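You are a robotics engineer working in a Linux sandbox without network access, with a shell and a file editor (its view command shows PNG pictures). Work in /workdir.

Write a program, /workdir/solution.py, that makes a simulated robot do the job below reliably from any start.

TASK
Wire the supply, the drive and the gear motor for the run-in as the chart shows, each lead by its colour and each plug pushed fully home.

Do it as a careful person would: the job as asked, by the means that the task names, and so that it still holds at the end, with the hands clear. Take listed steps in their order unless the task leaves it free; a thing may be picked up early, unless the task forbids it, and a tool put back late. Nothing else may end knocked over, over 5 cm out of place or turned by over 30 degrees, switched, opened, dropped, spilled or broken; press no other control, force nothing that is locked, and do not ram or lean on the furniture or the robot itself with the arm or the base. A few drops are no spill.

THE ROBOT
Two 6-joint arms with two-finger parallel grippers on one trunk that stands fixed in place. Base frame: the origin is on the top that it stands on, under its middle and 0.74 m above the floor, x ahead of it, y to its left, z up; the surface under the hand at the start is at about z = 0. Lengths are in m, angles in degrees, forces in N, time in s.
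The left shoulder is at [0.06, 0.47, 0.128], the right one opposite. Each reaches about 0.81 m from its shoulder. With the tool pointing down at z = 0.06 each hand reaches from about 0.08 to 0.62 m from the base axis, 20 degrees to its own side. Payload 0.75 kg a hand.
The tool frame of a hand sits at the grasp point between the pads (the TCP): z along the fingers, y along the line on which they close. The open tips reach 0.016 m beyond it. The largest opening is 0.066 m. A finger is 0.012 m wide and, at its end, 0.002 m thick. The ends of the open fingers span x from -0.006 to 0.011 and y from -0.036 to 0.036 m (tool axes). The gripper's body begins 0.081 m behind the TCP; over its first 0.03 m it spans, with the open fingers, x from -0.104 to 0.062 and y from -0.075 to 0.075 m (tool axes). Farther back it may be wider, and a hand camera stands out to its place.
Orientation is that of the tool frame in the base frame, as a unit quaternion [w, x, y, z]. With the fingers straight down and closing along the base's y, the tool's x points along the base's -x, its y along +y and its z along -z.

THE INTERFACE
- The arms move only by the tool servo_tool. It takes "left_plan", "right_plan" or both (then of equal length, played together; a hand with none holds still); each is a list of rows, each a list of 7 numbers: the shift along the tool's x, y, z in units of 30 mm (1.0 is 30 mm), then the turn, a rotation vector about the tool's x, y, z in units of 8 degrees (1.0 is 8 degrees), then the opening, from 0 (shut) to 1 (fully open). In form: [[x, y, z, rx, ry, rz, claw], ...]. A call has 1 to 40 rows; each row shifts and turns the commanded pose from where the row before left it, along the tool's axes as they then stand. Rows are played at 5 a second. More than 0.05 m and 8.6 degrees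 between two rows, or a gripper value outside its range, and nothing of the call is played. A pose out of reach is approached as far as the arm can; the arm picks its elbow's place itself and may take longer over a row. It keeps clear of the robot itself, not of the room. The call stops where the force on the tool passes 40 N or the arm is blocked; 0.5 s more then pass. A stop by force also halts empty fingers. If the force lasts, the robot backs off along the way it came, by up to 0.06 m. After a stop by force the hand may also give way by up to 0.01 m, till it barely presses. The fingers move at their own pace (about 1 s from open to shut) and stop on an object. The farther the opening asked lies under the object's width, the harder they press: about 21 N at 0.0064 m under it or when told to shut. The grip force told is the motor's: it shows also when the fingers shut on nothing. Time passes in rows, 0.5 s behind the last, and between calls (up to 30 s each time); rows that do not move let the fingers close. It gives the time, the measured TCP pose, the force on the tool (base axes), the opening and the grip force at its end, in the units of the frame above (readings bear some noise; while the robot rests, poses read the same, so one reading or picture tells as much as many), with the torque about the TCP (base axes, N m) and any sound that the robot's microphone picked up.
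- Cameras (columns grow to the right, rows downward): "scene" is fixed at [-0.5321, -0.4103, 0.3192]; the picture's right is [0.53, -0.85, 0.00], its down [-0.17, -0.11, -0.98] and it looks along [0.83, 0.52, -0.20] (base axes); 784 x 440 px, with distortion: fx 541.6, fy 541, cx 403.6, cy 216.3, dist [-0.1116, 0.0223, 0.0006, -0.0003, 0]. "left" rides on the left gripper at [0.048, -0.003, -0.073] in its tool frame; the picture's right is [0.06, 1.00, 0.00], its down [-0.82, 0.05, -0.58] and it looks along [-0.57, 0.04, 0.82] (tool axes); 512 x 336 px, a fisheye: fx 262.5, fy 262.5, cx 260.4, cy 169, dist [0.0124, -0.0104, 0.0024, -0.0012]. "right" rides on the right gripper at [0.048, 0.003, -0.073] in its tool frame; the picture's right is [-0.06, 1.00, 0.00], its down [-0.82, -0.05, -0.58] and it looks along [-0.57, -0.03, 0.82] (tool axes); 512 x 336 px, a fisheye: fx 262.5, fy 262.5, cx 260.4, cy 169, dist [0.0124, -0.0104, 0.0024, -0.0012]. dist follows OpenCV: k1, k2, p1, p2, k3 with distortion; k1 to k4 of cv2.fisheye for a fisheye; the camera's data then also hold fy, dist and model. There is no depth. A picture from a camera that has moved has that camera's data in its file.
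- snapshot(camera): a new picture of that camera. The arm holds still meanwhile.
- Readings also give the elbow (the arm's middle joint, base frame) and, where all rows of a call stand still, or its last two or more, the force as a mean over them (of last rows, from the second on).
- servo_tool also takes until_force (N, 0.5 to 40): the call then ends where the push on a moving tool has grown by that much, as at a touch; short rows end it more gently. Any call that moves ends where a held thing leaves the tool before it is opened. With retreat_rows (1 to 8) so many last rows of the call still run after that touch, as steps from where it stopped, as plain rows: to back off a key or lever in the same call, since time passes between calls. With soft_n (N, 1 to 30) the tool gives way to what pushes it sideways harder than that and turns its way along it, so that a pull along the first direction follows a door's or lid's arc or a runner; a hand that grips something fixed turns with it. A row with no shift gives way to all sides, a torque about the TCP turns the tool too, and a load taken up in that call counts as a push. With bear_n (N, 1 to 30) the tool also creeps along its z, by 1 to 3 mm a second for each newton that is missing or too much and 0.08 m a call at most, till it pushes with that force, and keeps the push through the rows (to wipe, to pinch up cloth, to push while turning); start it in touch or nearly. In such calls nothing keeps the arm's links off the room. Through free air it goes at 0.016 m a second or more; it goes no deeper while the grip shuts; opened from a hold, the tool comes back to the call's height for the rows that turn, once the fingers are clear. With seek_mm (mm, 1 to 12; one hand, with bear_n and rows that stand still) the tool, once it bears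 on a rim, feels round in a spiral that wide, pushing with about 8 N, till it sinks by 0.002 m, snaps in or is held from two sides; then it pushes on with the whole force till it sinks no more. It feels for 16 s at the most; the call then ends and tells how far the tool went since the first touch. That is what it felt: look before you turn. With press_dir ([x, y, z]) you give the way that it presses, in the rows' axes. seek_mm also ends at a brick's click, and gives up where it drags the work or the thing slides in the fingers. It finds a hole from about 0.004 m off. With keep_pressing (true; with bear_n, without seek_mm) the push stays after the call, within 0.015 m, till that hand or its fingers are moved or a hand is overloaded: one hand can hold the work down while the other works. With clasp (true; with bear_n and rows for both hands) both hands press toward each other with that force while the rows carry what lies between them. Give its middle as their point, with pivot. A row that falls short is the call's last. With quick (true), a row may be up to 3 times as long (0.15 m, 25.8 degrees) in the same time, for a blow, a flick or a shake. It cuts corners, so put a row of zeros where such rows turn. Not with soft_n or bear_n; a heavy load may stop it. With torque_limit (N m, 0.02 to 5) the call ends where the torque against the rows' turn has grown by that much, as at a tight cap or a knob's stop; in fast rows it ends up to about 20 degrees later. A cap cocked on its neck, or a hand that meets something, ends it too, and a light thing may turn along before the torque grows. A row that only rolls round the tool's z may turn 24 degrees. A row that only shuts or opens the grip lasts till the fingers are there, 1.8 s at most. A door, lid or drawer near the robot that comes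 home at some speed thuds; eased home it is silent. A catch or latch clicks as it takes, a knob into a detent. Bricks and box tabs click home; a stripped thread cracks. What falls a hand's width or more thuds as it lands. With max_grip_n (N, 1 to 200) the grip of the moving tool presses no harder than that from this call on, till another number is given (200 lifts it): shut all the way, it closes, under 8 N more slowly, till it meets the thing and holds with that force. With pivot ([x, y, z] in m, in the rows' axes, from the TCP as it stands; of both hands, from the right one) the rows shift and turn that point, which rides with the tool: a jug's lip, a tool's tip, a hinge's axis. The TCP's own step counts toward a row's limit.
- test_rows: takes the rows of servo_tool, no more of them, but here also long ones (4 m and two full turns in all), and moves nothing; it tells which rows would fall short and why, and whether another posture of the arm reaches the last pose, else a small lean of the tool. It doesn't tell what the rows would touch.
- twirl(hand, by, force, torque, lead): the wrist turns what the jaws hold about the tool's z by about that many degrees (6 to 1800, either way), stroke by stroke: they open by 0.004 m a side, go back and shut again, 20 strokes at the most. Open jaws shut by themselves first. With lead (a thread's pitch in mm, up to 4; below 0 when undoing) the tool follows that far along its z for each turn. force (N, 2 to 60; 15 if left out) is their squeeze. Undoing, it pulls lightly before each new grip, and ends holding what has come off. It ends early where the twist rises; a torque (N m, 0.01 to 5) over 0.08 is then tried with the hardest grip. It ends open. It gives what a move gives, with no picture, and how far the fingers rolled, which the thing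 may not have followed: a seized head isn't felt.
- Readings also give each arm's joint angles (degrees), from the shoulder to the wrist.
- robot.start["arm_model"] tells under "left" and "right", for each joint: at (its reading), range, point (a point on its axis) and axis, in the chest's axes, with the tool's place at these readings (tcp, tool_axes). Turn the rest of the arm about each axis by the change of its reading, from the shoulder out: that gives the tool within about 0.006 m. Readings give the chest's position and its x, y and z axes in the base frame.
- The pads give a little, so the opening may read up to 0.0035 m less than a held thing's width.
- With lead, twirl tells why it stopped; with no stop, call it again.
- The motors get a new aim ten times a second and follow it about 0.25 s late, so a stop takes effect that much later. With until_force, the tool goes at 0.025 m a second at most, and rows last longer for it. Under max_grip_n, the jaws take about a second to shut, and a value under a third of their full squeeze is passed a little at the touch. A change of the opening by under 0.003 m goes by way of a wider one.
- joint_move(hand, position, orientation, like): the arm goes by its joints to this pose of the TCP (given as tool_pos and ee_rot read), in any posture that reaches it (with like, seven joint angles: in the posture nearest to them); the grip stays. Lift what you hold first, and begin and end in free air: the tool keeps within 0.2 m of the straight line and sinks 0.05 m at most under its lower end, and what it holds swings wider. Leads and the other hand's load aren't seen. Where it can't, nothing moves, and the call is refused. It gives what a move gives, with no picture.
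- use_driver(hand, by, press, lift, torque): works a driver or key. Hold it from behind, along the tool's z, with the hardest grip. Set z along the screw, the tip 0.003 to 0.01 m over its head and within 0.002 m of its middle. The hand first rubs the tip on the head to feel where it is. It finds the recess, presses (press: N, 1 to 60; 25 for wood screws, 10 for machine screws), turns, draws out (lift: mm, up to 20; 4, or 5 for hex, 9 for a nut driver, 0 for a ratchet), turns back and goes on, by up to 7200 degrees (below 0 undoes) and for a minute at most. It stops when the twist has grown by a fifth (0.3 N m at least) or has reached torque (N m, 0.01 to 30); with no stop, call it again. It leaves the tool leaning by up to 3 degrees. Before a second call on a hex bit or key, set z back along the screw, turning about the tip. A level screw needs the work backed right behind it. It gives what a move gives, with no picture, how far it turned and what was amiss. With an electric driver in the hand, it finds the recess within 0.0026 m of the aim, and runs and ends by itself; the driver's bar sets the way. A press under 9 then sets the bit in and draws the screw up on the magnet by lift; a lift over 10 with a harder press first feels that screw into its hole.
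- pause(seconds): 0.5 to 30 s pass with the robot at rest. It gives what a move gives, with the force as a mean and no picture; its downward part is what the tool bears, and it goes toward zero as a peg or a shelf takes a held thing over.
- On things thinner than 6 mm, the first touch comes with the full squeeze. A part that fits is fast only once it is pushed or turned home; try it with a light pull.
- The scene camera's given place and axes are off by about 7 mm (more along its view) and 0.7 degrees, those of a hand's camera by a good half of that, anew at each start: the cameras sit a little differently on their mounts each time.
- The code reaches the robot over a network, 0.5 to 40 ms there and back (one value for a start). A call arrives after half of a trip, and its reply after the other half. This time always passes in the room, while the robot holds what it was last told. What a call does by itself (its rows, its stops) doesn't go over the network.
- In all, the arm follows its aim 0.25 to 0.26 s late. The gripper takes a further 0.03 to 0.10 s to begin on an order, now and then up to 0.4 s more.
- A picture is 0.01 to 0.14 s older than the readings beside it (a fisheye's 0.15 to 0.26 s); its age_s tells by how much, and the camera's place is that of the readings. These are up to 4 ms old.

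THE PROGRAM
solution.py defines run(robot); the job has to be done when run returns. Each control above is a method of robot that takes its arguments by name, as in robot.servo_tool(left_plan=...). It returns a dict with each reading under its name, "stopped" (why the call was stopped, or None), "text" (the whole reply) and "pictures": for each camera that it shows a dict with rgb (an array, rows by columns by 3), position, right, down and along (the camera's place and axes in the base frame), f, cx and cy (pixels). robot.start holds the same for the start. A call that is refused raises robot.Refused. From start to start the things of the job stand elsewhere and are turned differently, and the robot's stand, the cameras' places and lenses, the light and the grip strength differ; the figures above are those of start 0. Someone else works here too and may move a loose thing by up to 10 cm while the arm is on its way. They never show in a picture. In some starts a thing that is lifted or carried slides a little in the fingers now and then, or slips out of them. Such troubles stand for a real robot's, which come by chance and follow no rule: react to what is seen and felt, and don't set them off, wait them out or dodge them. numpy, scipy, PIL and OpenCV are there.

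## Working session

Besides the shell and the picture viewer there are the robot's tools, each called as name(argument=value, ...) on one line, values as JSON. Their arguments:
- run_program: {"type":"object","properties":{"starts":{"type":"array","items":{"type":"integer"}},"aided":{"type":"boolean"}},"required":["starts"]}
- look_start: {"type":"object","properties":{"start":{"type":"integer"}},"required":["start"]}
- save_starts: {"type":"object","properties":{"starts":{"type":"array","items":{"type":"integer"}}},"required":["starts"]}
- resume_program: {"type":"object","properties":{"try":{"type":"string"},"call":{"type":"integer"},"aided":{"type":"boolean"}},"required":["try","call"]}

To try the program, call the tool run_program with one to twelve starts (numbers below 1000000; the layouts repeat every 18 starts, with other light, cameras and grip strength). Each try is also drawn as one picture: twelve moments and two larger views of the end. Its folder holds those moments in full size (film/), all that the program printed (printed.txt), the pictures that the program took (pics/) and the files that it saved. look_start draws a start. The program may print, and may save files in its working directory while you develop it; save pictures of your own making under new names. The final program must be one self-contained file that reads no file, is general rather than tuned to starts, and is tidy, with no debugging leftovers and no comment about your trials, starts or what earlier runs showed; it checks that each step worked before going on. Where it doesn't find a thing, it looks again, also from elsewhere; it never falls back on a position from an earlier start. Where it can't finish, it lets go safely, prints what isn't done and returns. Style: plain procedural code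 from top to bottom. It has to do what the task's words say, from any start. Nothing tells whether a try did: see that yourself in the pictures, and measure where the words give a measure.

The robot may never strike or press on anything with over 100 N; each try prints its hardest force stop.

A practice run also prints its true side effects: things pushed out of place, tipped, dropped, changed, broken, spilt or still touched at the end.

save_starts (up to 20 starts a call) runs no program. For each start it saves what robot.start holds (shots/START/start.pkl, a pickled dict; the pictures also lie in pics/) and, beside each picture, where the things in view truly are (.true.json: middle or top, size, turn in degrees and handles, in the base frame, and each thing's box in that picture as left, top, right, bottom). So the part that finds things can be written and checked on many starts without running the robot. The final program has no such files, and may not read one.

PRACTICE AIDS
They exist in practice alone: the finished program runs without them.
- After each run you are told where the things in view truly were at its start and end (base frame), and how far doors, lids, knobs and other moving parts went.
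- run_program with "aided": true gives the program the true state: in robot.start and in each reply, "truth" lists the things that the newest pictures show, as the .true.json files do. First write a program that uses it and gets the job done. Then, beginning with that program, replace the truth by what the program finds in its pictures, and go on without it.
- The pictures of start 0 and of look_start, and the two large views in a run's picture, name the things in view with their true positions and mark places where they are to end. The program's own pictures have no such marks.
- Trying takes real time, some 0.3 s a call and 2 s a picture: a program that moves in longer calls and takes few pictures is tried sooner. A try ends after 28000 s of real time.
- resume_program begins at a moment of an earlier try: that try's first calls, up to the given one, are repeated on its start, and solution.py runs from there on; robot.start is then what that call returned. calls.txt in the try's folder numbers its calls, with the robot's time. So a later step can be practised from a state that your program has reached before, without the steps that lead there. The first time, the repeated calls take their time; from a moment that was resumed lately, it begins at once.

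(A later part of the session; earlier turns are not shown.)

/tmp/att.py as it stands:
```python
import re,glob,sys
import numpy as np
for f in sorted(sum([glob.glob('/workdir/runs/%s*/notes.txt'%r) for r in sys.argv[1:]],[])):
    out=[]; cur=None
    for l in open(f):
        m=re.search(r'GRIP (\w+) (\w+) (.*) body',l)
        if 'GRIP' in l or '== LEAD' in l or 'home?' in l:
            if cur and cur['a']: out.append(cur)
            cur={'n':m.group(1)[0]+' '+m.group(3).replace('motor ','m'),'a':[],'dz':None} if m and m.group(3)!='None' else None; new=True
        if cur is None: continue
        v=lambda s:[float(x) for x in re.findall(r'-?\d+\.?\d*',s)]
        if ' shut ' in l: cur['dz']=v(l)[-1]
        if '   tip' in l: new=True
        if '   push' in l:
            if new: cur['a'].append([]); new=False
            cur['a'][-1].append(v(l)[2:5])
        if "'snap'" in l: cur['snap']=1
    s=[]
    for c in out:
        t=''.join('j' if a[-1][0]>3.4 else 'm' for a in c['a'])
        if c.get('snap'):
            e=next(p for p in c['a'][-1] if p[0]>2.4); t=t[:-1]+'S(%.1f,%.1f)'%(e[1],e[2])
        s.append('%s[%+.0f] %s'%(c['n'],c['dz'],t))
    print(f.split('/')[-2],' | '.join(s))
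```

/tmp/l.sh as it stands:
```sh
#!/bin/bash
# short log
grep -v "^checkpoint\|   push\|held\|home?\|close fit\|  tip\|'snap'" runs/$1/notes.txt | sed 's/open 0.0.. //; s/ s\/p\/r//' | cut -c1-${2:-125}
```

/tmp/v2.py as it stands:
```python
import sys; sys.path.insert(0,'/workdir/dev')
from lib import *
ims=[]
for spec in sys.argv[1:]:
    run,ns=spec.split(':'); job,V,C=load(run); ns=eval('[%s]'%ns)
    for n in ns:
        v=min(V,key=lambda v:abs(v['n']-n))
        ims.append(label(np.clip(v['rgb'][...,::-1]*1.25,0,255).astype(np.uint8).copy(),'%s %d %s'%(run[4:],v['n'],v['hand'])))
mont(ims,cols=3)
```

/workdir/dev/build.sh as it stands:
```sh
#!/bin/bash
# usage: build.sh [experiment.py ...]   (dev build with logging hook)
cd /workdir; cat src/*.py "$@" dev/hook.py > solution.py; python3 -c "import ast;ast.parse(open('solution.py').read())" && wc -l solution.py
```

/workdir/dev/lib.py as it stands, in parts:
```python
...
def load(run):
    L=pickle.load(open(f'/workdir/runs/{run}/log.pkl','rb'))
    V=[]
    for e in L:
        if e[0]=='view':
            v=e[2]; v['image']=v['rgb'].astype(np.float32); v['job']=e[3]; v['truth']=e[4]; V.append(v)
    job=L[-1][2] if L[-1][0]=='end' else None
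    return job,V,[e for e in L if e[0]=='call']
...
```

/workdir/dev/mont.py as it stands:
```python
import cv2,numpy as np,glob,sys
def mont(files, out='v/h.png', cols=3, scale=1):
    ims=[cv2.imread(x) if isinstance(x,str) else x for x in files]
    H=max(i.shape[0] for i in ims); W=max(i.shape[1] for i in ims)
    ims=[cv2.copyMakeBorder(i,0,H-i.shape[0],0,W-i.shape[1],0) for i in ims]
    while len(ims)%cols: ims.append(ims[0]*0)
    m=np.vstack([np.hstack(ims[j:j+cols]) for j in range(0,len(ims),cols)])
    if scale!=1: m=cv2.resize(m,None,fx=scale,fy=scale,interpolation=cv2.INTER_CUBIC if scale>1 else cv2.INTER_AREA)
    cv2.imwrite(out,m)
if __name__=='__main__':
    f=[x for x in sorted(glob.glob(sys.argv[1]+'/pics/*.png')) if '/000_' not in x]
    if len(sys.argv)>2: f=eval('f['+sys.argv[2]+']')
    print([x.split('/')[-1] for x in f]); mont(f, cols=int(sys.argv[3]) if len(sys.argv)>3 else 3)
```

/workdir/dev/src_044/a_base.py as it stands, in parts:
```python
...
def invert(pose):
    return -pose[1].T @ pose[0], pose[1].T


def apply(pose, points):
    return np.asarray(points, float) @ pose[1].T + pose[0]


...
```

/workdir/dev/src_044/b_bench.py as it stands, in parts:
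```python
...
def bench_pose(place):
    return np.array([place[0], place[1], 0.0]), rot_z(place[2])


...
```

```bash
cd /workdir; export OMP_NUM_THREADS=1; (timeout 200 python3 dev/plan_test.py "[11]" | cut -c1-150 > /tmp/p11.txt &) ; timeout 200 python3 dev/plan_test.py "[16,5]" | cut -c1-150; sleep 5; cat /tmp/p11.txt; sed -i 's/^CAP = .*/CAP = 600/' dev/hook.py; dev/build.sh; rm -rf dev/src_045; cp -r src dev/src_045
```

```text
--- layout 16
   left red 24 V body [-0.056  0.368] 88 s/p/r -8 19 -11 open 0.033 cost 1.1 t 0
         pull [-0.056  0.368] to [-0.1    0.399  0.09 ] 78 end [-0.072  0.009] -> [-0.077  0.063] -80
   left red + body [-0.077  0.063] -85 s/p/r 0 19 5 open 0.031 cost 1.0 t 1
   right orange motor POWER body [-0.104 -0.179] -91 s/p/r 0 19 -5 open 0.031 cost 0.1 t 1
         pull [-0.104 -0.179] to [-0.1   -0.331  0.115] -78 end [-0.101  0.175] -> [-0.107 -0.   ] 87
   right orange MOTOR body [-0.107 -0.   ] 85 s/p/r 0 19 0 open 0.031 cost 0.0 t 1
   right green motor ENCODER body [-0.095 -0.295] -100 s/p/r 0 9 0 open 0.031 cost 0.9 t 1
         pull [-0.095 -0.295] to [-0.07  -0.309  0.115] -78 end [-0.029  0.055] -> [-0.038  0.016] 77
   right green ENCODER body [-0.038  0.016] 85 s/p/r 0 19 -18 open 0.024 cost 3.8 t 2
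   left black 0 V body [-0.037  0.162] 76 s/p/r 0 14 -11 open 0.031 cost 0.9 t 2
         pull [-0.037  0.162] to [-0.1    0.239  0.09 ] 0 end [-0.055 -0.19 ] -> [-0.109  0.015] -68
   right black - body [-0.109  0.015] -85 s/p/r 0 19 0 open 0.031 cost 0.3 t 2
--- layout 5
   left red 24 V body [-0.095  0.315] 83 s/p/r 0 19 0 open 0.031 cost 0.0 t 2
         pull [-0.095  0.315] to [-0.07   0.319  0.265] 78 end [-0.134 -0.018] -> [-0.111  0.113] -101
   left red + body [-0.111  0.112] -85 s/p/r 0 19 0 open 0.031 cost 0.4 t 2
   right green motor ENCODER body [-0.173 -0.145] -87 s/p/r 8 19 -5 open 0.033 cost 1.0 t 3
         pull [-0.173 -0.145] to [-0.07  -0.329  0.115] -78 end [-0.193  0.212] -> [-0.151 -0.006] 105
   right green ENCODER body [-0.151 -0.006] 85 s/p/r 0 19 0 open 0.031 cost 0.0 t 3
   right orange motor POWER body [-0.102 -0.137] -91 s/p/r 0 19 -5 open 0.031 cost 3.0 t 3
         pull [-0.102 -0.137] to [-0.1   -0.251  0.09 ] 0 end [-0.027  0.192] -> [-0.109 -0.027] 68
   right orange MOTOR body [-0.109 -0.027] 85 s/p/r 0 19 0 open 0.031 cost 0.0 t 3
   left black 0 V body [-0.052  0.166] 92 s/p/r -8 14 -5 open 0.033 cost 1.0 t 3
         pull [-0.052  0.166] to [-0.1    0.259  0.09 ] 0 end [-0.041 -0.191] -> [-0.105  0.037] -67
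   right black - body [-0.105  0.036] -85 s/p/r 0 19 0 open 0.031 cost 0.5 t 4
2223 solution.py
```

```bash
sleep 20; cat /tmp/p11.txt
```

```text
--- layout 11
   left green None body [-0.065 -0.278] -75 s/p/r 0 10 10 open 0.031 cost 1.4 t 1
         lay [-0.03 -0.54] -60
         towed [-0.107 -0.27 ] 98
   left orange None body [-0.134 -0.178] -99 s/p/r 180 10 10 open 0.031 cost 1.7 t 2
         lay [-0.06 -0.48] -90
         towed [-0.074 -0.194] 97
   left orange MOTOR body [-0.074 -0.194] 97 s/p/r 0 6 -11 open 0.031 cost 3.7 t 2
   left orange None body [-0.082 -0.276] -85 s/p/r 180 10 0 open 0.024 cost 1.3 t 6
         lay [-0.08 -0.21] 60
   left orange motor POWER body [-0.08 -0.21] 60 s/p/r 0 19 0 open 0.031 cost 0.7 t 6
   right black None body [-0.05   0.156] 93 s/p/r 0 10 -10 open 0.031 cost 1.3 t 7
         lay [-0.09  0.48] 90
         towed [-0.068  0.196] -83
   right black - body [-0.068  0.196] -83 s/p/r 0 19 11 open 0.031 cost 2.6 t 7
   right black 0 V body [-0.098  0.28 ] 85 s/p/r 180 -27 0 open 0.031 cost 2.9 t 10
   right red None body [-0.129  0.243] 79 s/p/r 0 10 0 open 0.031 cost 1.0 t 11
         lay [-0.03  0.51] 90
         towed [-0.093  0.236] -110
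   right red + body [-0.093  0.236] -110 s/p/r 0 19 0 open 0.031 cost 1.6 t 11
         pull [-0.093  0.236] to [-0.1    0.081  0.09 ] -78 end [-0.03  0.51] -> [-0.056  0.412] 74
   right red 24 V body [-0.065  0.328] 85 s/p/r 0 19 -11 open 0.031 cost 0.7 t 11
   left green ENCODER body [-0.107 -0.27 ] 98 s/p/r 0 -1 0 open 0.031 cost 3.0 t 12
   left green motor ENCODER body [-0.073 -0.331] -85 s/p/r 196 -21 -5 open 0.036 cost 4.2 t 13
```

run_program(starts=[11,29,47,101,155,173,191,106,34,103,104,105], aided=true)

```text
start 11: the program ran to its end; ended at 1048 s after 482 calls; force stops 0; side effects: none; picture: runs/045_start11/film.png
truly, at the start (base frame, m): red lead middle [0.579, -0.059, 0.003]; red plug middle [0.546, -0.236, 0.008], turned 169.0 degrees; red plug middle [0.615, 0.117, 0.008], turned -11.0 degrees; black lead middle [0.456, 0.03, 0.003]; black plug middle [0.467, -0.149, 0.008], turned -177.0 degrees; black plug middle [0.446, 0.21, 0.008], turned 3.0 degrees; orange lead middle [0.526, 0.01, 0.003]; orange plug middle [0.506, -0.166, 0.008], turned 172.0 degrees; orange plug middle [0.551, 0.186, 0.008], turned -9.0 degrees; green lead middle [0.534, 0.117, 0.005]; green plug middle [0.593, -0.05, 0.008], turned -164.0 degrees; green plug middle [0.482, 0.286, 0.008], turned 15.0 degrees; wiring chart middle [0.165, -0.08, 0.142], turned 87.0 degrees
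truly, at the end (base frame, m): red lead middle [0.509, -0.184, 0.034]; red plug middle [0.428, -0.29, 0.048], turned 90.0 degrees; red plug middle [0.428, -0.072, 0.048], turned 90.0 degrees; black lead middle [0.515, -0.113, 0.027]; black plug middle [0.428, -0.19, 0.048], turned 90.0 degrees; black plug middle [0.428, -0.02, 0.048], turned 90.0 degrees; orange lead middle [0.507, 0.117, 0.024]; orange plug middle [0.431, 0.036, 0.047], turned 92.0 degrees; orange plug middle [0.431, 0.22, 0.049], turned 90.0 degrees; green lead middle [0.513, 0.176, 0.028]; green plug middle [0.429, 0.092, 0.048], turned 90.0 degrees; green plug middle [0.429, 0.278, 0.048], turned 90.0 degrees
cpu 66 s, robot time 1047.5, calls 482

start 29: the program ran to its end; ended at 998 s after 473 calls; force stops 0; side effects: none; picture: runs/045_start29/film.png
truly, at the start (base frame, m): red lead middle [0.579, -0.059, 0.003]; red plug middle [0.546, -0.236, 0.008], turned 169.0 degrees; red plug middle [0.615, 0.117, 0.008], turned -11.0 degrees; black lead middle [0.456, 0.03, 0.003]; black plug middle [0.467, -0.149, 0.008], turned -177.0 degrees; black plug middle [0.446, 0.21, 0.008], turned 3.0 degrees; orange lead middle [0.526, 0.01, 0.003]; orange plug middle [0.506, -0.166, 0.008], turned 172.0 degrees; orange plug middle [0.551, 0.186, 0.008], turned -9.0 degrees; green lead middle [0.534, 0.117, 0.005]; green plug middle [0.593, -0.05, 0.008], turned -164.0 degrees; green plug middle [0.482, 0.286, 0.008], turned 15.0 degrees; wiring chart middle [0.165, -0.08, 0.142], turned 87.0 degrees
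truly, at the end (base frame, m): red lead middle [0.496, -0.178, 0.035]; red plug middle [0.428, -0.29, 0.048], turned 91.0 degrees; red plug middle [0.428, -0.072, 0.048], turned 89.0 degrees; black lead middle [0.516, -0.112, 0.028]; black plug middle [0.428, -0.19, 0.048], turned 89.0 degrees; black plug middle [0.428, -0.02, 0.048], turned 90.0 degrees; orange lead middle [0.508, 0.118, 0.024]; orange plug middle [0.43, 0.036, 0.048], turned 90.0 degrees; orange plug middle [0.431, 0.22, 0.049], turned 92.0 degrees; green lead middle [0.512, 0.174, 0.028]; green plug middle [0.429, 0.092, 0.048], turned 90.0 degrees; green plug middle [0.429, 0.278, 0.048], turned 90.0 degrees
cpu 60 s, robot time 997.7, calls 473

start 47: the program ran to its end; ended at 1035 s after 482 calls; force stops 0; side effects: none; picture: runs/045_start47/film.png
truly, at the start (base frame, m): red lead middle [0.579, -0.059, 0.003]; red plug middle [0.546, -0.236, 0.008], turned 169.0 degrees; red plug middle [0.615, 0.117, 0.008], turned -11.0 degrees; black lead middle [0.456, 0.03, 0.003]; black plug middle [0.467, -0.149, 0.008], turned -177.0 degrees; black plug middle [0.446, 0.21, 0.008], turned 3.0 degrees; orange lead middle [0.526, 0.01, 0.003]; orange plug middle [0.506, -0.166, 0.008], turned 172.0 degrees; orange plug middle [0.551, 0.186, 0.008], turned -9.0 degrees; green lead middle [0.534, 0.117, 0.005]; green plug middle [0.593, -0.05, 0.008], turned -164.0 degrees; green plug middle [0.482, 0.286, 0.008], turned 15.0 degrees; wiring chart middle [0.165, -0.08, 0.142], turned 87.0 degrees
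truly, at the end (base frame, m): red lead middle [0.508, -0.184, 0.033]; red plug middle [0.428, -0.29, 0.048], turned 91.0 degrees; red plug middle [0.428, -0.072, 0.048], turned 90.0 degrees; black lead middle [0.515, -0.113, 0.026]; black plug middle [0.428, -0.19, 0.048], turned 90.0 degrees; black plug middle [0.428, -0.02, 0.048], turned 90.0 degrees; orange lead middle [0.514, 0.12, 0.028]; orange plug middle [0.43, 0.036, 0.048], turned 91.0 degrees; orange plug middle [0.431, 0.219, 0.048], turned 90.0 degrees; green lead middle [0.511, 0.174, 0.03]; green plug middle [0.429, 0.092, 0.048], turned 90.0 degrees; green plug middle [0.429, 0.278, 0.048], turned 90.0 degrees
cpu 58 s, robot time 1035.4, calls 482

start 101: the program ran to its end; ended at 1097 s after 501 calls; force stops 0; side effects: none; picture: runs/045_start101/film.png
truly, at the start (base frame, m): red lead middle [0.579, -0.059, 0.003]; red plug middle [0.546, -0.236, 0.008], turned 169.0 degrees; red plug middle [0.615, 0.117, 0.008], turned -11.0 degrees; black lead middle [0.456, 0.03, 0.003]; black plug middle [0.467, -0.149, 0.008], turned -177.0 degrees; black plug middle [0.446, 0.21, 0.008], turned 3.0 degrees; orange lead middle [0.526, 0.01, 0.003]; orange plug middle [0.506, -0.166, 0.008], turned 172.0 degrees; orange plug middle [0.551, 0.186, 0.008], turned -9.0 degrees; green lead middle [0.534, 0.117, 0.005]; green plug middle [0.593, -0.05, 0.008], turned -164.0 degrees; green plug middle [0.482, 0.286, 0.008], turned 15.0 degrees; wiring chart middle [0.165, -0.08, 0.142], turned 87.0 degrees
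truly, at the end (base frame, m): red lead middle [0.508, -0.184, 0.034]; red plug middle [0.428, -0.29, 0.048], turned 90.0 degrees; red plug middle [0.428, -0.072, 0.048], turned 90.0 degrees; black lead middle [0.515, -0.114, 0.027]; black plug middle [0.428, -0.19, 0.048], turned 90.0 degrees; black plug middle [0.428, -0.02, 0.048], turned 89.0 degrees; orange lead middle [0.472, 0.128, 0.028]; orange plug middle [0.431, 0.036, 0.049], turned 90.0 degrees; orange plug middle [0.43, 0.22, 0.048], turned 90.0 degrees; green lead middle [0.512, 0.176, 0.031]; green plug middle [0.429, 0.092, 0.048], turned 90.0 degrees; green plug middle [0.429, 0.278, 0.048], turned 90.0 degrees
cpu 62 s, robot time 1096.6, calls 501

start 155: the program ran to its end; ended at 911 s after 437 calls; force stops 0; side effects: none; picture: runs/045_start155/film.png
truly, at the start (base frame, m): red lead middle [0.579, -0.059, 0.003]; red plug middle [0.546, -0.236, 0.008], turned 169.0 degrees; red plug middle [0.615, 0.117, 0.008], turned -11.0 degrees; black lead middle [0.456, 0.03, 0.003]; black plug middle [0.467, -0.149, 0.008], turned -177.0 degrees; black plug middle [0.446, 0.21, 0.008], turned 3.0 degrees; orange lead middle [0.526, 0.01, 0.003]; orange plug middle [0.506, -0.166, 0.008], turned 172.0 degrees; orange plug middle [0.551, 0.186, 0.008], turned -9.0 degrees; green lead middle [0.534, 0.117, 0.005]; green plug middle [0.593, -0.05, 0.008], turned -164.0 degrees; green plug middle [0.482, 0.286, 0.008], turned 15.0 degrees; wiring chart middle [0.165, -0.08, 0.142], turned 87.0 degrees
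truly, at the end (base frame, m): red lead middle [0.506, -0.184, 0.029]; red plug middle [0.428, -0.29, 0.048], turned 90.0 degrees; red plug middle [0.428, -0.072, 0.048], turned 90.0 degrees; black lead middle [0.515, -0.111, 0.025]; black plug middle [0.428, -0.19, 0.048], turned 90.0 degrees; black plug middle [0.428, -0.02, 0.048], turned 90.0 degrees; orange lead middle [0.509, 0.117, 0.024]; orange plug middle [0.43, 0.036, 0.048], turned 90.0 degrees; orange plug middle [0.43, 0.22, 0.048], turned 91.0 degrees; green lead middle [0.513, 0.175, 0.03]; green plug middle [0.429, 0.092, 0.048], turned 90.0 degrees; green plug middle [0.429, 0.278, 0.048], turned 90.0 degrees
cpu 54 s, robot time 910.7, calls 437

start 173: the program ran to its end; ended at 986 s after 465 calls; force stops 0; side effects: none; picture: runs/045_start173/film.png
truly, at the start (base frame, m): red lead middle [0.579, -0.059, 0.003]; red plug middle [0.546, -0.236, 0.008], turned 169.0 degrees; red plug middle [0.615, 0.117, 0.008], turned -11.0 degrees; black lead middle [0.456, 0.03, 0.003]; black plug middle [0.467, -0.149, 0.008], turned -177.0 degrees; black plug middle [0.446, 0.21, 0.008], turned 3.0 degrees; orange lead middle [0.526, 0.01, 0.003]; orange plug middle [0.506, -0.166, 0.008], turned 172.0 degrees; orange plug middle [0.551, 0.186, 0.008], turned -9.0 degrees; green lead middle [0.534, 0.117, 0.005]; green plug middle [0.593, -0.05, 0.008], turned -164.0 degrees; green plug middle [0.482, 0.286, 0.008], turned 15.0 degrees; wiring chart middle [0.165, -0.08, 0.142], turned 87.0 degrees
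truly, at the end (base frame, m): red lead middle [0.507, -0.181, 0.043]; red plug middle [0.428, -0.29, 0.048], turned -89.0 degrees; red plug middle [0.428, -0.072, 0.048], turned -90.0 degrees; black lead middle [0.515, -0.114, 0.029]; black plug middle [0.428, -0.19, 0.048], turned 90.0 degrees; black plug middle [0.428, -0.02, 0.048], turned 90.0 degrees; orange lead middle [0.511, 0.119, 0.025]; orange plug middle [0.43, 0.036, 0.048], turned 91.0 degrees; orange plug middle [0.431, 0.22, 0.049], turned 91.0 degrees; green lead middle [0.513, 0.174, 0.03]; green plug middle [0.429, 0.092, 0.048], turned 90.0 degrees; green plug middle [0.429, 0.278, 0.048], turned 90.0 degrees
cpu 59 s, robot time 986.4, calls 465

start 191: the program ran to its end; ended at 1116 s after 504 calls; force stops 0; side effects: none; picture: runs/045_start191/film.png
truly, at the start (base frame, m): red lead middle [0.579, -0.059, 0.003]; red plug middle [0.546, -0.236, 0.008], turned 169.0 degrees; red plug middle [0.615, 0.117, 0.008], turned -11.0 degrees; black lead middle [0.456, 0.03, 0.003]; black plug middle [0.467, -0.149, 0.008], turned -177.0 degrees; black plug middle [0.446, 0.21, 0.008], turned 3.0 degrees; orange lead middle [0.526, 0.01, 0.003]; orange plug middle [0.506, -0.166, 0.008], turned 172.0 degrees; orange plug middle [0.551, 0.186, 0.008], turned -9.0 degrees; green lead middle [0.534, 0.117, 0.005]; green plug middle [0.593, -0.05, 0.008], turned -164.0 degrees; green plug middle [0.482, 0.286, 0.008], turned 15.0 degrees; wiring chart middle [0.165, -0.08, 0.142], turned 87.0 degrees
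truly, at the end (base frame, m): red lead middle [0.507, 0.374, 0.006]; red plug middle [0.516, 0.198, 0.008], turned 169.0 degrees; red plug middle [0.479, 0.55, 0.008], turned -7.0 degrees; black lead middle [0.517, -0.103, 0.039]; black plug middle [0.428, -0.19, 0.048], turned -90.0 degrees; black plug middle [0.428, -0.02, 0.048], turned -90.0 degrees; orange lead middle [0.51, 0.118, 0.026]; orange plug middle [0.43, 0.036, 0.048], turned 90.0 degrees; orange plug middle [0.431, 0.22, 0.049], turned 91.0 degrees; green lead middle [0.508, 0.183, 0.023]; green plug middle [0.429, 0.092, 0.048], turned 90.0 degrees; green plug middle [0.429, 0.278, 0.048], turned 90.0 degrees
Not done: the red lead is not plugged into 24 V.
Not done: the red lead is not plugged into +.
cpu 145 s, robot time 1115.8, calls 504

start 106: the program ran to its end; ended at 628 s after 355 calls; force stops 0; side effects: none; picture: runs/045_start106/film.png
truly, at the start (base frame, m): red lead middle [0.171, 0.124, 0.003]; red plug middle [0.179, 0.304, 0.008], turned -2.0 degrees; red plug middle [0.163, -0.056, 0.008], turned 178.0 degrees; black lead middle [0.186, -0.078, 0.003]; black plug middle [0.198, 0.098, 0.008], turned -14.0 degrees; black plug middle [0.18, -0.255, 0.008], turned 174.0 degrees; orange lead middle [0.132, -0.067, 0.003]; orange plug middle [0.134, 0.111, 0.008], turned 0.0 degrees; orange plug middle [0.131, -0.244, 0.008], turned 179.0 degrees; green lead middle [0.17, -0.184, 0.004]; green plug middle [0.206, -0.009, 0.008], turned -12.0 degrees; green plug middle [0.14, -0.36, 0.008], turned 170.0 degrees; wiring chart middle [0.467, -0.047, 0.142], turned -92.0 degrees
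truly, at the end (base frame, m): red lead middle [0.141, 0.137, 0.035]; red plug middle [0.222, 0.24, 0.048], turned -90.0 degrees; red plug middle [0.222, 0.022, 0.048], turned -91.0 degrees; black lead middle [0.135, 0.058, 0.024]; black plug middle [0.222, 0.14, 0.048], turned -90.0 degrees; black plug middle [0.222, -0.03, 0.048], turned -90.0 degrees; orange lead middle [0.135, -0.176, 0.026]; orange plug middle [0.22, -0.086, 0.048], turned -89.0 degrees; orange plug middle [0.22, -0.27, 0.048], turned -90.0 degrees; green lead middle [0.137, -0.226, 0.027]; green plug middle [0.221, -0.142, 0.049], turned -90.0 degrees; green plug middle [0.221, -0.328, 0.048], turned -90.0 degrees
cpu 34 s, robot time 628.3, calls 355

start 34: the program ran to its end; ended at 653 s after 351 calls; force stops 0; side effects: none; picture: runs/045_start34/film.png
truly, at the start (base frame, m): red lead middle [0.171, 0.124, 0.003]; red plug middle [0.179, 0.304, 0.008], turned -2.0 degrees; red plug middle [0.163, -0.056, 0.008], turned 178.0 degrees; black lead middle [0.186, -0.078, 0.003]; black plug middle [0.198, 0.098, 0.008], turned -14.0 degrees; black plug middle [0.18, -0.255, 0.008], turned 174.0 degrees; orange lead middle [0.132, -0.067, 0.003]; orange plug middle [0.134, 0.111, 0.008], turned 0.0 degrees; orange plug middle [0.131, -0.244, 0.008], turned 179.0 degrees; green lead middle [0.17, -0.184, 0.004]; green plug middle [0.206, -0.009, 0.008], turned -12.0 degrees; green plug middle [0.14, -0.36, 0.008], turned 170.0 degrees; wiring chart middle [0.467, -0.047, 0.142], turned -92.0 degrees
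truly, at the end (base frame, m): red lead middle [0.143, 0.138, 0.031]; red plug middle [0.222, 0.24, 0.048], turned -90.0 degrees; red plug middle [0.222, 0.022, 0.048], turned -89.0 degrees; black lead middle [0.161, 0.048, 0.037]; black plug middle [0.222, 0.14, 0.048], turned -90.0 degrees; black plug middle [0.222, -0.03, 0.048], turned 91.0 degrees; orange lead middle [0.134, -0.176, 0.029]; orange plug middle [0.219, -0.086, 0.047], turned -92.0 degrees; orange plug middle [0.219, -0.27, 0.048], turned -90.0 degrees; green lead middle [0.139, -0.221, 0.03]; green plug middle [0.221, -0.142, 0.048], turned -90.0 degrees; green plug middle [0.221, -0.328, 0.048], turned -91.0 degrees
cpu 50 s, robot time 653.4, calls 351

start 103: the program ran to its end; ended at 742 s after 393 calls; force stops 0; side effects: none; picture: runs/045_start103/film.png
truly, at the start (base frame, m): red lead middle [0.111, 0.007, 0.003]; red plug middle [0.103, 0.187, 0.008], turned 3.0 degrees; red plug middle [0.122, -0.173, 0.008], turned -177.0 degrees; black lead middle [0.194, -0.067, 0.003]; black plug middle [0.18, 0.113, 0.008], turned 4.0 degrees; black plug middle [0.207, -0.246, 0.008], turned -176.0 degrees; orange lead middle [0.132, -0.068, 0.003]; orange plug middle [0.125, 0.109, 0.008], turned 2.0 degrees; orange plug middle [0.138, -0.246, 0.008], turned -178.0 degrees; green lead middle [0.047, -0.008, 0.003]; green plug middle [0.068, -0.186, 0.008], turned -173.0 degrees; wiring chart middle [0.512, -0.003, 0.142], turned -84.0 degrees
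truly, at the end (base frame, m): red lead middle [0.142, 0.136, 0.033]; red plug middle [0.222, 0.24, 0.048], turned -89.0 degrees; red plug middle [0.222, 0.022, 0.048], turned -90.0 degrees; black lead middle [0.136, 0.057, 0.02]; black plug middle [0.222, 0.14, 0.048], turned -90.0 degrees; black plug middle [0.222, -0.03, 0.048], turned -91.0 degrees; orange lead middle [0.14, -0.166, 0.045]; orange plug middle [0.22, -0.086, 0.048], turned 65.0 degrees; orange plug middle [0.219, -0.27, 0.047], turned -88.0 degrees; green lead middle [0.158, -0.237, 0.024]; green plug middle [0.221, -0.142, 0.048], turned -90.0 degrees; green plug middle [0.222, -0.328, 0.048], turned -90.0 degrees
cpu 38 s, robot time 742.0, calls 393

start 104: the program ran to its end; ended at 610 s after 335 calls; force stops 0; side effects: none; picture: runs/045_start104/film.png
truly, at the start (base frame, m): red lead middle [0.146, 0.179, 0.003]; red plug middle [0.13, 0.358, 0.008], turned 5.0 degrees; red plug middle [0.163, 0.0, 0.008], turned -175.0 degrees; black lead middle [0.186, 0.069, 0.003]; black plug middle [0.174, 0.249, 0.008], turned 4.0 degrees; black plug middle [0.197, -0.111, 0.008], turned -176.0 degrees; orange lead middle [0.133, -0.001, 0.003]; orange plug middle [0.13, 0.177, 0.008], turned 1.0 degrees; orange plug middle [0.136, -0.179, 0.008], turned -179.0 degrees; green lead middle [0.049, -0.031, 0.003]; green plug middle [0.035, 0.148, 0.008], turned 5.0 degrees; green plug middle [0.063, -0.21, 0.008], turned -175.0 degrees; wiring chart middle [0.535, -0.019, 0.142], turned -103.0 degrees
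truly, at the end (base frame, m): red lead middle [0.142, 0.188, 0.033]; red plug middle [0.222, 0.29, 0.048], turned -90.0 degrees; red plug middle [0.222, 0.072, 0.048], turned -89.0 degrees; black lead middle [0.132, 0.112, 0.031]; black plug middle [0.222, 0.19, 0.048], turned -90.0 degrees; black plug middle [0.222, 0.02, 0.048], turned -90.0 degrees; orange lead middle [0.149, -0.136, 0.031]; orange plug middle [0.22, -0.036, 0.048], turned 89.0 degrees; orange plug middle [0.22, -0.22, 0.048], turned -91.0 degrees; green lead middle [0.134, -0.179, 0.034]; green plug middle [0.221, -0.092, 0.048], turned -90.0 degrees; green plug middle [0.222, -0.278, 0.048], turned -90.0 degrees
cpu 28 s, robot time 609.7, calls 335

start 105: the program ran to its end; ended at 573 s after 329 calls; force stops 0; side effects: none; picture: runs/045_start105/film.png
truly, at the start (base frame, m): red lead middle [0.055, -0.012, 0.003]; red plug middle [0.06, 0.168, 0.008], turned -2.0 degrees; red plug middle [0.05, -0.192, 0.008], turned 178.0 degrees; black lead middle [0.193, -0.037, 0.003]; black plug middle [0.201, 0.143, 0.008], turned -3.0 degrees; black plug middle [0.185, -0.217, 0.008], turned 178.0 degrees; orange lead middle [0.125, 0.005, 0.003]; orange plug middle [0.129, 0.182, 0.008], turned -1.0 degrees; orange plug middle [0.122, -0.173, 0.008], turned 179.0 degrees; green lead middle [0.169, -0.173, 0.003]; green plug middle [0.2, 0.004, 0.008], turned -10.0 degrees; green plug middle [0.138, -0.35, 0.008], turned 170.0 degrees; wiring chart middle [0.481, 0.008, 0.142], turned -98.0 degrees
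truly, at the end (base frame, m): red lead middle [0.144, 0.132, 0.025]; red plug middle [0.222, 0.24, 0.048], turned -89.0 degrees; red plug middle [0.222, 0.022, 0.048], turned -90.0 degrees; black lead middle [0.145, 0.082, 0.028]; black plug middle [0.222, 0.14, 0.048], turned -91.0 degrees; black plug middle [0.222, -0.03, 0.048], turned -89.0 degrees; orange lead middle [0.134, -0.178, 0.03]; orange plug middle [0.22, -0.086, 0.048], turned -89.0 degrees; orange plug middle [0.22, -0.27, 0.048], turned -90.0 degrees; green lead middle [0.135, -0.227, 0.032]; green plug middle [0.221, -0.142, 0.048], turned -90.0 degrees; green plug middle [0.221, -0.328, 0.048], turned -90.0 degrees
cpu 29 s, robot time 573.4, calls 329
```

```bash
cd /workdir; /tmp/l.sh 045_start191 170 | sed -n 1,120p; python3 /tmp/att.py 045 | sed 's/(\S*)//g' | cut -c1-220
```

```text
[0] bench [   0.4093    0.0101 -179.6447] chart 24 V
[41] learnt [True, True] [26, 32]
[41] == LEAD green 0 [0, 0, 0, 0] {'red': 8.1, 'black': 3.5, 'orange': 3.4, 'green': 0.8}
[41] GRIP left green None body [-0.067 -0.274] -77 180 10 -10 cost 1.4
[44] not there [([-0.18, 0.057], 107, 0, 0.98), ([-0.067, -0.274], -72, 54, 0.89)]
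[44] == LEAD green 0 [0, 0, 0, 1] {'red': 8.1, 'black': 3.5, 'orange': 3.4, 'green': 1.1}
[44] GRIP left green None cable [-0.076 -0.236] 100 180 0 10 cost 4.5
[50] shut 0.0 0.0021 [-0.6  0.2  0.2]
[51] lay down at [-0.0486 -0.5062  0.0159] [-77.9379  -0.      10.    ] towing
[60] survey left -0.11 0.21 0 [([-0.147, -0.26], 90, 0, 0.92)]
[62] survey left -0.14 0.25 -20 [([-0.146, -0.26], 89, 0, 0.95)]
[62] == LEAD orange 0 [0, 0, 0, 2] {'red': 9.4, 'black': 6.7, 'orange': 4.7, 'green': 12.9}
[62] GRIP left orange None body [-0.12  -0.179] -88 180 38 0 cost 5.9
[69] shut 0.0 0.014 [0.1 0.7 0.7]
[70] lay down at [-0.06   -0.4841  0.019 ] [90. 38.  0.] towing
[78] survey left -0.11 0.21 0 [([-0.089, -0.181], 89, 0, 1.0)]
[80] survey left -0.11 0.06 0 [([-0.089, -0.181], 89, 0, 1.0)]
[80] == LEAD black 0 [0, 0, 1, 2] {'red': 12.0, 'black': 3.5, 'orange': 3.5, 'green': 10.4}
[80] GRIP right black None body [-0.052  0.155] 93 0 10 -10 cost 1.2
[88] shut 0.0 0.0144 [-0.2 -0.6  0.2]
[89] lay down at [-0.0922  0.4811  0.0197] [ 91.7538   9.8466 -10.1511] towing
[98] survey right -0.11 0.21 0 [([-0.075, 0.186], -97, 0, 1.0), ([-0.093, 0.486], 66, 0, 1.0)]
[98] == LEAD black 0 [0, 1, 1, 2] {'red': 12.0, 'black': 3.5, 'orange': 3.9, 'green': 10.3}
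[98] GRIP right black - body [-0.075  0.186] -97 0 19 11 cost 2.5
[105] shut 0.0 0.0143 [-1.2 -1.4  0.6]
[106] slipped
[112] survey right -0.11 0.21 0 [([-0.067, 0.18], -83, 0, 1.0), ([-0.093, 0.487], 63, 0, 1.0)]
[112] == LEAD black 0 [0, 2, 1, 2] {'red': 12.0, 'black': 4.2, 'orange': 5.2, 'green': 9.9}
[112] GRIP right black - body [-0.067  0.18 ] -83 8 14 5 cost 3.0
[119] shut 0.0 0.0137 [ 0.5 -0.3 -0.1]
[123]    lost, or no room to push
[125] lay down at [-0.08    0.2128  0.0195] [-61.2449  13.9456   5.1523] 
[132] survey right -0.11 0.21 0 [([-0.074, 0.216], -29, 0, 1.0), ([-0.134, 0.321], 86, 0, 1.0)]
[132] == LEAD black 0 [0, 3, 1, 2] {'red': 12.0, 'black': 4.9, 'orange': 5.2, 'green': 9.9}
[132] GRIP right black - body [-0.074  0.216] -29 0 19 0 cost 1.8
[139] shut 0.0 0.0143 [-0.2 -0.3 -1.4]
[140] pull [-0.0723  0.2162] to [-0.07   0.029  0.09 ] -78 end [-0.1336  0.3209] -> [-0.1336  0.3209] 102
[164] == LEAD black 1 [0, 0, 1, 2] {'red': 11.6, 'black': -4.0, 'orange': 5.2, 'green': 9.9}
[166] survey right -0.14 0.25 -20 [([-0.082, 0.301], 65, 0, 1.0)]
[166] GRIP right black 0 V body [-0.082  0.301] 65 0 14 0 cost 0.7
[174] shut 0.0 0.0139 [-0.7  0.   0.7]
[202] == LEAD orange 2 [0, 0, 1, 2] {'red': 11.6, 'orange': 5.2, 'green': 9.9}
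[205] survey left -0.11 0.21 0 [([-0.089, -0.18], 89, 0, 1.0)]
[207] survey left -0.11 0.06 0 [([-0.089, -0.18], 89, 0, 1.0)]
[207] GRIP left orange MOTOR body [-0.089 -0.18 ] 89 16 6 -5 cost 5.0
[214] shut 0.0 0.014 [0.5 1.4 0.3]
[237] == LEAD orange 3 [0, 0, 0, 2] {'red': 11.6, 'orange': -4.1, 'green': 10.0}
[239] survey left -0.11 0.21 0 [([-0.088, -0.319], -79, 0, 1.0)]
[239] GRIP left orange None body [-0.088 -0.319] -79 180 10 0 cost 0.7
[246] shut 0.0 0.0139 [ 1.2  0.8 -0.1]
[247] lay down at [-0.0806 -0.211   0.0184] [-120.   10.    0.] 
[252] == LEAD orange 3 [0, 0, 1, 2] {'red': 11.7, 'orange': -4.1, 'green': 10.1}
[254] survey left -0.11 0.21 0 [([-0.079, -0.211], 41, 0, 1.0)]
[254] GRIP left orange motor POWER body [-0.079 -0.211] 41 0 19 5 cost 1.0
[261] shut 0.0 0.0141 [ 1.  -0.1 -0.9]
[282] == LEAD green 4 [0, 0, 0, 2] {'red': 11.6, 'green': 9.8}
[284] survey left -0.11 0.21 0 [([-0.149, -0.258], 90, 0, 0.69)]
[286] survey left -0.14 0.25 -20 [([-0.149, -0.258], 90, 0, 0.95)]
[286] GRIP left green None body [-0.149 -0.258] 90 0 25 0 cost 3.3
[293] shut 0.0 0.015 [-1.4  1.2  2.7]
[294] lay down at [-0.1    -0.2717  0.0193] [90. 25. -0.] 
[301] survey left -0.11 0.21 0 [([-0.104, -0.266], 76, 0, 0.96)]
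[303] survey left -0.14 0.25 -20 [([-0.104, -0.266], 75, 0, 0.91)]
[303] == LEAD green 4 [0, 0, 0, 3] {'red': 11.4, 'green': 11.4}
[305] survey left -0.11 0.21 0 [([-0.104, -0.266], 75, 0, 0.94)]
[307] survey left -0.14 0.25 -20 [([-0.104, -0.265], 76, 0, 0.88)]
[307] GRIP left green ENCODER body [-0.104 -0.265] 76 0 -1 0 cost 3.0
[314] shut 0.0 0.0148 [ 0.1  0.3 -0.5]
[338] == LEAD green 5 [0, 0, 0, 0] {'red': 11.4, 'green': -4.3}
[340] survey left -0.11 0.21 0 [([-0.086, -0.362], -62, 0, 0.9)]
[340] GRIP left green motor ENCODER body [-0.086 -0.362] -62 180 -21 0 cost 4.9
[347] shut 0.0 0.015 [-2.3 -0.4  2.5]
[368] == LEAD red 6 [0, 0, 0, 0] {'red': 11.7}
[371] survey right -0.11 0.06 0 [([-0.101, -0.199], 82, 0, 0.84)]
[374] survey left -0.11 0.06 0 [([-0.101, -0.199], 82, 0, 0.84)]
[377] survey right -0.11 0.21 0 [([-0.101, -0.199], 82, 0, 0.84)]
[379] survey right -0.13 0.1 -20 [([-0.101, -0.196], 84, 0, 0.89)]
[381] survey right -0.05 0.06 -20 [([-0.101, -0.196], 84, 0, 0.76)]
[381] no grip for red
[383] survey right -0.11 0.06 0 [([-0.101, -0.2], 82, 0, 0.89)]
[385] survey right -0.11 0.21 0 [([-0.101, -0.2], 82, 0, 0.89)]
[387] survey right -0.13 0.1 -20 [([-0.101, -0.199], 83, 0, 0.89)]
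[389] survey right -0.05 0.06 -20 [([-0.101, -0.198], 84, 0, 0.83)]
[392] survey left -0.11 0.06 0 [([-0.101, -0.198], 84, 0, 0.83)]
[395] survey right -0.05 0.2 -20 [([-0.101, -0.198], 84, 0, 0.83)]
[397] survey right -0.14 0.25 -20 [([-0.101, -0.198], 84, 0, 0.58)]
[400] survey left -0.11 0.21 0 [([-0.101, -0.191], 83, 0, 1.0)]
[403] survey right -0.08 0.33 0 [([-0.101, -0.191], 83, 0, 1.0)]
[407] survey left -0.05 0.06 -20 [([-0.101, -0.192], 83, 0, 0.84)]
[411] survey right -0.12 0.1 0 [([-0.102, -0.193], -95, 0, 0.75)]
[411] == LEAD red 6 [2, 0, 0, 0] {'red': 12.4}
[413] survey right -0.11 0.06 0 [([-0.1, -0.193], -97, 0, 0.76)]
[415] survey right -0.11 0.21 0 [([-0.1, -0.193], -97, 0, 0.76)]
[415] no grip for red
[417] survey right -0.11 0.06 0 [([-0.101, -0.2], 82, 0, 0.89)]
[419] survey right -0.11 0.21 0 [([-0.101, -0.2], 82, 0, 0.89)]
[421] survey right -0.13 0.1 -20 [([-0.101, -0.198], 83, 0, 0.89)]
[423] survey right -0.05 0.06 -20 [([-0.102, -0.192], -91, 0, 0.79)]
[423] == LEAD red 6 [4, 0, 0, 0] {'red': 13.8}
[425] survey right -0.11 0.06 0 [([-0.101, -0.194], 87, 0, 0.84)]
[427] survey right -0.11 0.21 0 [([-0.101, -0.194], 87, 0, 0.84)]
[429] survey right -0.13 0.1 -20 [([-0.101, -0.199], 83, 0, 0.83)]
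[431] survey right -0.05 0.06 -20 [([-0.102, -0.193], -91, 0, 0.79)]
[431] no grip for red
[433] survey right -0.11 0.06 0 [([-0.101, -0.199], 81, 0, 0.89)]
[435] survey right -0.11 0.21 0 [([-0.101, -0.199], 81, 0, 0.89)]
[435] == LEAD red 6 [6, 0, 0, 0] {'red': 15.2}
[437] survey right -0.11 0.06 0 [([-0.101, -0.199], 82, 0, 0.89)]
[439] survey right -0.11 0.21 0 [([-0.101, -0.199], 82, 0, 0.89)]
[439] no grip for red
[441] survey right -0.11 0.06 0 [([-0.101, -0.193], -92, 0, 0.83)]
[443] survey right -0.11 0.21 0 [([-0.101, -0.193], -92, 0, 0.83)]
[443] == LEAD red 6 [8, 0, 0, 0] {'red': 15.7}
[445] survey right -0.11 0.06 0 [([-0.101, -0.2], 82, 0, 0.89)]
[447] survey right -0.11 0.21 0 [([-0.101, -0.2], 82, 0, 0.89)]
[447] no grip for red
[449] survey right -0.11 0.06 0 [([-0.101, -0.199], 81, 0, 0.83)]
[451] survey right -0.11 0.21 0 [([-0.101, -0.199], 81, 0, 0.83)]
[451] == LEAD red 6 [10, 0, 0, 0] {'red': 16.9}
[453] survey right -0.11 0.06 0 [([-0.101, -0.196], 84, 0, 0.83)]
045_start101 l MOTOR[+1] S | l mPOWER[-0] S | r -[-0] jS | r 0 V[-2] S | r +[-1] S | r 24 V[+1] S | l ENCODER[-1] S | l mENCODER[-0] S
045_start103 r mENCODER[-0] S | r ENCODER[+0] S | l 24 V[-1] S | r +[+4] S | r 0 V[+0] S | l -[+0] S | r mPOWER[-1] S | r MOTOR[+1] S
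045_start104 r mENCODER[+1] S | r ENCODER[+0] S | l 0 V[-1] S | r -[-0] S | l 24 V[-1] S | l +[+0] S | r mPOWER[-1] S | r MOTOR[+0] S
045_start105 l 24 V[+0] S | l +[-1] S | r mPOWER[+1] S | r MOTOR[+0] S | r mENCODER[-0] S | r ENCODER[-0] S | l 0 V[+0] S | l -[+0] S
045_start106 l 24 V[-1] S | l +[+1] S | r mPOWER[-0] S | r MOTOR[-0] S | r mENCODER[-1] S | r ENCODER[-1] S | l 0 V[-2] S | l -[+0] mS
045_start11 l MOTOR[-1] S | l mPOWER[-1] S | r -[-0] S | r 0 V[-0] S | r +[-2] S | r 24 V[-1] S | l ENCODER[-2] S | l mENCODER[-0] S
045_start155 r -[+1] S | r 0 V[+1] S | l MOTOR[-1] S | l mPOWER[-0] S | r +[-2] S | r 24 V[-1] S | l ENCODER[-1] S | l mENCODER[-0] S
045_start173 l MOTOR[-2] S | l mPOWER[+0] S | r -[+1] S | r 0 V[-0] S | r +[+0] S | r 24 V[-1] S | l ENCODER[+0] S | l mENCODER[-0] S
045_start191 r -[-1] S | r 0 V[+1] S | l MOTOR[+0] S | l mPOWER[-1] S | l ENCODER[-0] S | l mENCODER[+2] S
045_start29 l MOTOR[-1] S | l mPOWER[-0] S | r -[-1] S | r 0 V[-1] S | l ENCODER[-1] S | l mENCODER[-0] S | r +[+1] S | r 24 V[+0] S
045_start34 l 24 V[-0] S | l +[+0] S | r mPOWER[-0] S | r MOTOR[-0] S | r mENCODER[-0] S | l 0 V[-0] S | l -[+0] S | r ENCODER[+2] S
045_start47 l MOTOR[-1] S | l mPOWER[+0] S | r -[+0] S | r 0 V[+1] S | r +[-1] mS | r 24 V[-2] S | l ENCODER[-0] S | l mENCODER[+0] S
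```

View /workdir/runs/045_start191/film.png

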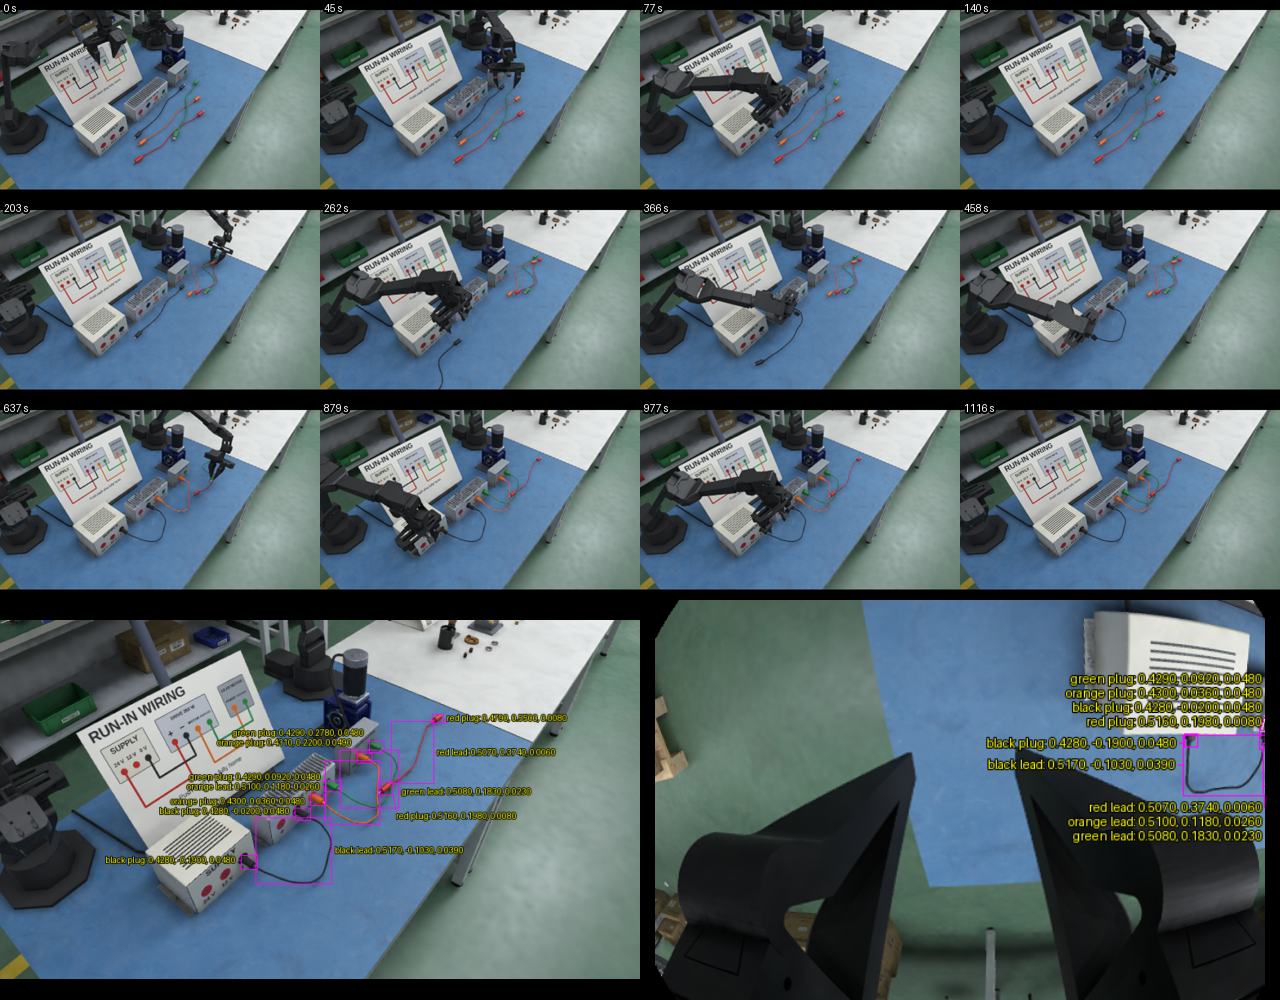

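```bash
cd /workdir; export OMP_NUM_THREADS=1; cat > /tmp/r1.py <<'EOF'
import sys; sys.path.insert(0,'/workdir/dev')
from lib import *
for run in sys.argv[1:]:
    job,V,C=load(run); last=None; print(run)
    for v in V:
        if v['n']<38 or v['n']>135 or not v['truth']: continue
        T=v['truth']; T=T if isinstance(T,list) else T.get('things')
        P=[]
        for t in T:
            if t.get('name')=='red plug': P.append(apply(invert(bench_pose(job['bench'])),t['middle'])[:2].round(2).tolist())
        if P and P!=last: print('   ',v['n'],P)
        last=P or last
EOF
timeout 300 python3 /tmp/r1.py 045_start191 045_start11 045_start29 045_start47 045_start101 045_start155 045_start173; python3 /tmp/v2.py 045_start191:43,46,60,62,64,78
```

```text
045_start191Traceback (most recent call last):
  File "/tmp/r1.py", line 10, in <module>
    if t.get('name')=='red plug': P.append(apply(invert(bench_pose(job['bench'])),t['middle'])[:2].round(2).tolist())
                                                                                  ~^^^^^^^^^^
KeyError: 'middle'
```

```bash
cd /workdir; export OMP_NUM_THREADS=1; python3 - <<'EOF'
import sys; sys.path.insert(0,'/workdir/dev')
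from lib import *
job,V,C=load('045_start191'); print(V[20]['truth'][:3]); print([v['n'] for v in V][14:30])
EOF
cat /tmp/v2.py
```

```text
[{'name': 'red lead', 'centre': [0.546, 0.066, 0.005], 'corners': [[0.543, -0.09, 0.008], [0.543, -0.09, 0.008], [0.543, 0.222, 0.008], [0.543, 0.222, 0.008]], 'top_z': 0.009}, {'name': 'red plug', 'centre': [0.545, -0.115, 0.008], 'size': [0.015, 0.015, 0.054], 'yaw': -175.0, 'tilt': 90, 'foot_top_z': [-0.003, 0.018]}, {'name': 'red plug', 'centre': [0.543, 0.247, 0.008], 'size': [0.015, 0.015, 0.054], 'yaw': 2.0, 'tilt': 90, 'foot_top_z': [-0.003, 0.018]}]
[39, 41, 44, 46, 60, 62, 64, 66, 78, 80, 83, 85, 98, 100, 102, 112]
import sys; sys.path.insert(0,'/workdir/dev')
from lib import *
ims=[]
for spec in sys.argv[1:]:
    run,ns=spec.split(':'); job,V,C=load(run); ns=eval('[%s]'%ns)
    for n in ns:
        v=min(V,key=lambda v:abs(v['n']-n))
        ims.append(label(np.clip(v['rgb'][...,::-1]*1.25,0,255).astype(np.uint8).copy(),'%s %d %s'%(run[4:],v['n'],v['hand'])))
mont(ims,cols=3)
```

```bash
cd /workdir; export OMP_NUM_THREADS=1; sed -i "s/t\['middle'\]/t['centre']/" /tmp/r1.py; timeout 300 python3 /tmp/r1.py 045_start191 045_start11 045_start29 045_start47 045_start101 045_start155 045_start173 044_start11 044_start29 044_start47 044_start101 044_start119 044_start137 044_start155 044_start173 044_start191; python3 /tmp/v2.py 045_start191:39,41,46,60,62,78
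```

```text
045_start191
    39 [[-0.14, 0.24], [-0.2, -0.12]]
    60 [[-0.13, 0.11], [-0.13, -0.25]]
    78 [[-0.11, -0.22], [-0.06, -0.55]]
045_start11
    39 [[-0.14, 0.24], [-0.2, -0.12]]
    59 [[-0.14, 0.06], [-0.1, -0.3]]
045_start29
    38 [[-0.14, 0.24], [-0.2, -0.12]]
    60 [[-0.14, 0.18], [-0.13, -0.18]]
045_start47
    39 [[-0.14, 0.24], [-0.2, -0.12]]
    59 [[-0.13, 0.06], [-0.11, -0.3]]
045_start101
    39 [[-0.14, 0.24], [-0.2, -0.12]]
    59 [[-0.14, 0.06], [-0.1, -0.3]]
045_start155
    39 [[-0.14, 0.24], [-0.2, -0.12]]
    59 [[-0.13, 0.22], [-0.14, -0.14]]
045_start173
    40 [[-0.14, 0.24], [-0.2, -0.12]]
    62 [[-0.12, 0.06], [-0.11, -0.3]]
    99 [[-0.12, 0.05], [-0.11, -0.3]]
044_start11
    38 [[-0.14, 0.24], [-0.2, -0.12]]
    60 [[-0.13, 0.08], [-0.13, -0.28]]
044_start29
    39 [[-0.14, 0.24], [-0.2, -0.12]]
    59 [[-0.14, 0.19], [-0.13, -0.17]]
    95 [[-0.14, 0.19], [-0.14, -0.17]]
044_start47
    39 [[-0.14, 0.24], [-0.2, -0.12]]
    59 [[-0.14, 0.06], [-0.1, -0.29]]
044_start101
    39 [[-0.14, 0.24], [-0.2, -0.12]]
    59 [[-0.14, 0.06], [-0.1, -0.3]]
044_start119
    38 [[-0.14, 0.24], [-0.2, -0.12]]
    60 [[-0.14, 0.06], [-0.1, -0.29]]
044_start137
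    38 [[-0.14, 0.24], [-0.2, -0.12]]
    60 [[-0.13, 0.06], [-0.1, -0.3]]
    131 [[-0.14, 0.06], [-0.1, -0.3]]
044_start155
    39 [[-0.14, 0.24], [-0.2, -0.12]]
    59 [[-0.14, 0.06], [-0.1, -0.3]]
044_start173
    40 [[-0.14, 0.24], [-0.2, -0.12]]
    62 [[-0.12, 0.06], [-0.11, -0.3]]
044_start191
    39 [[-0.14, 0.24], [-0.2, -0.12]]
    59 [[-0.14, 0.06], [-0.1, -0.3]]
```

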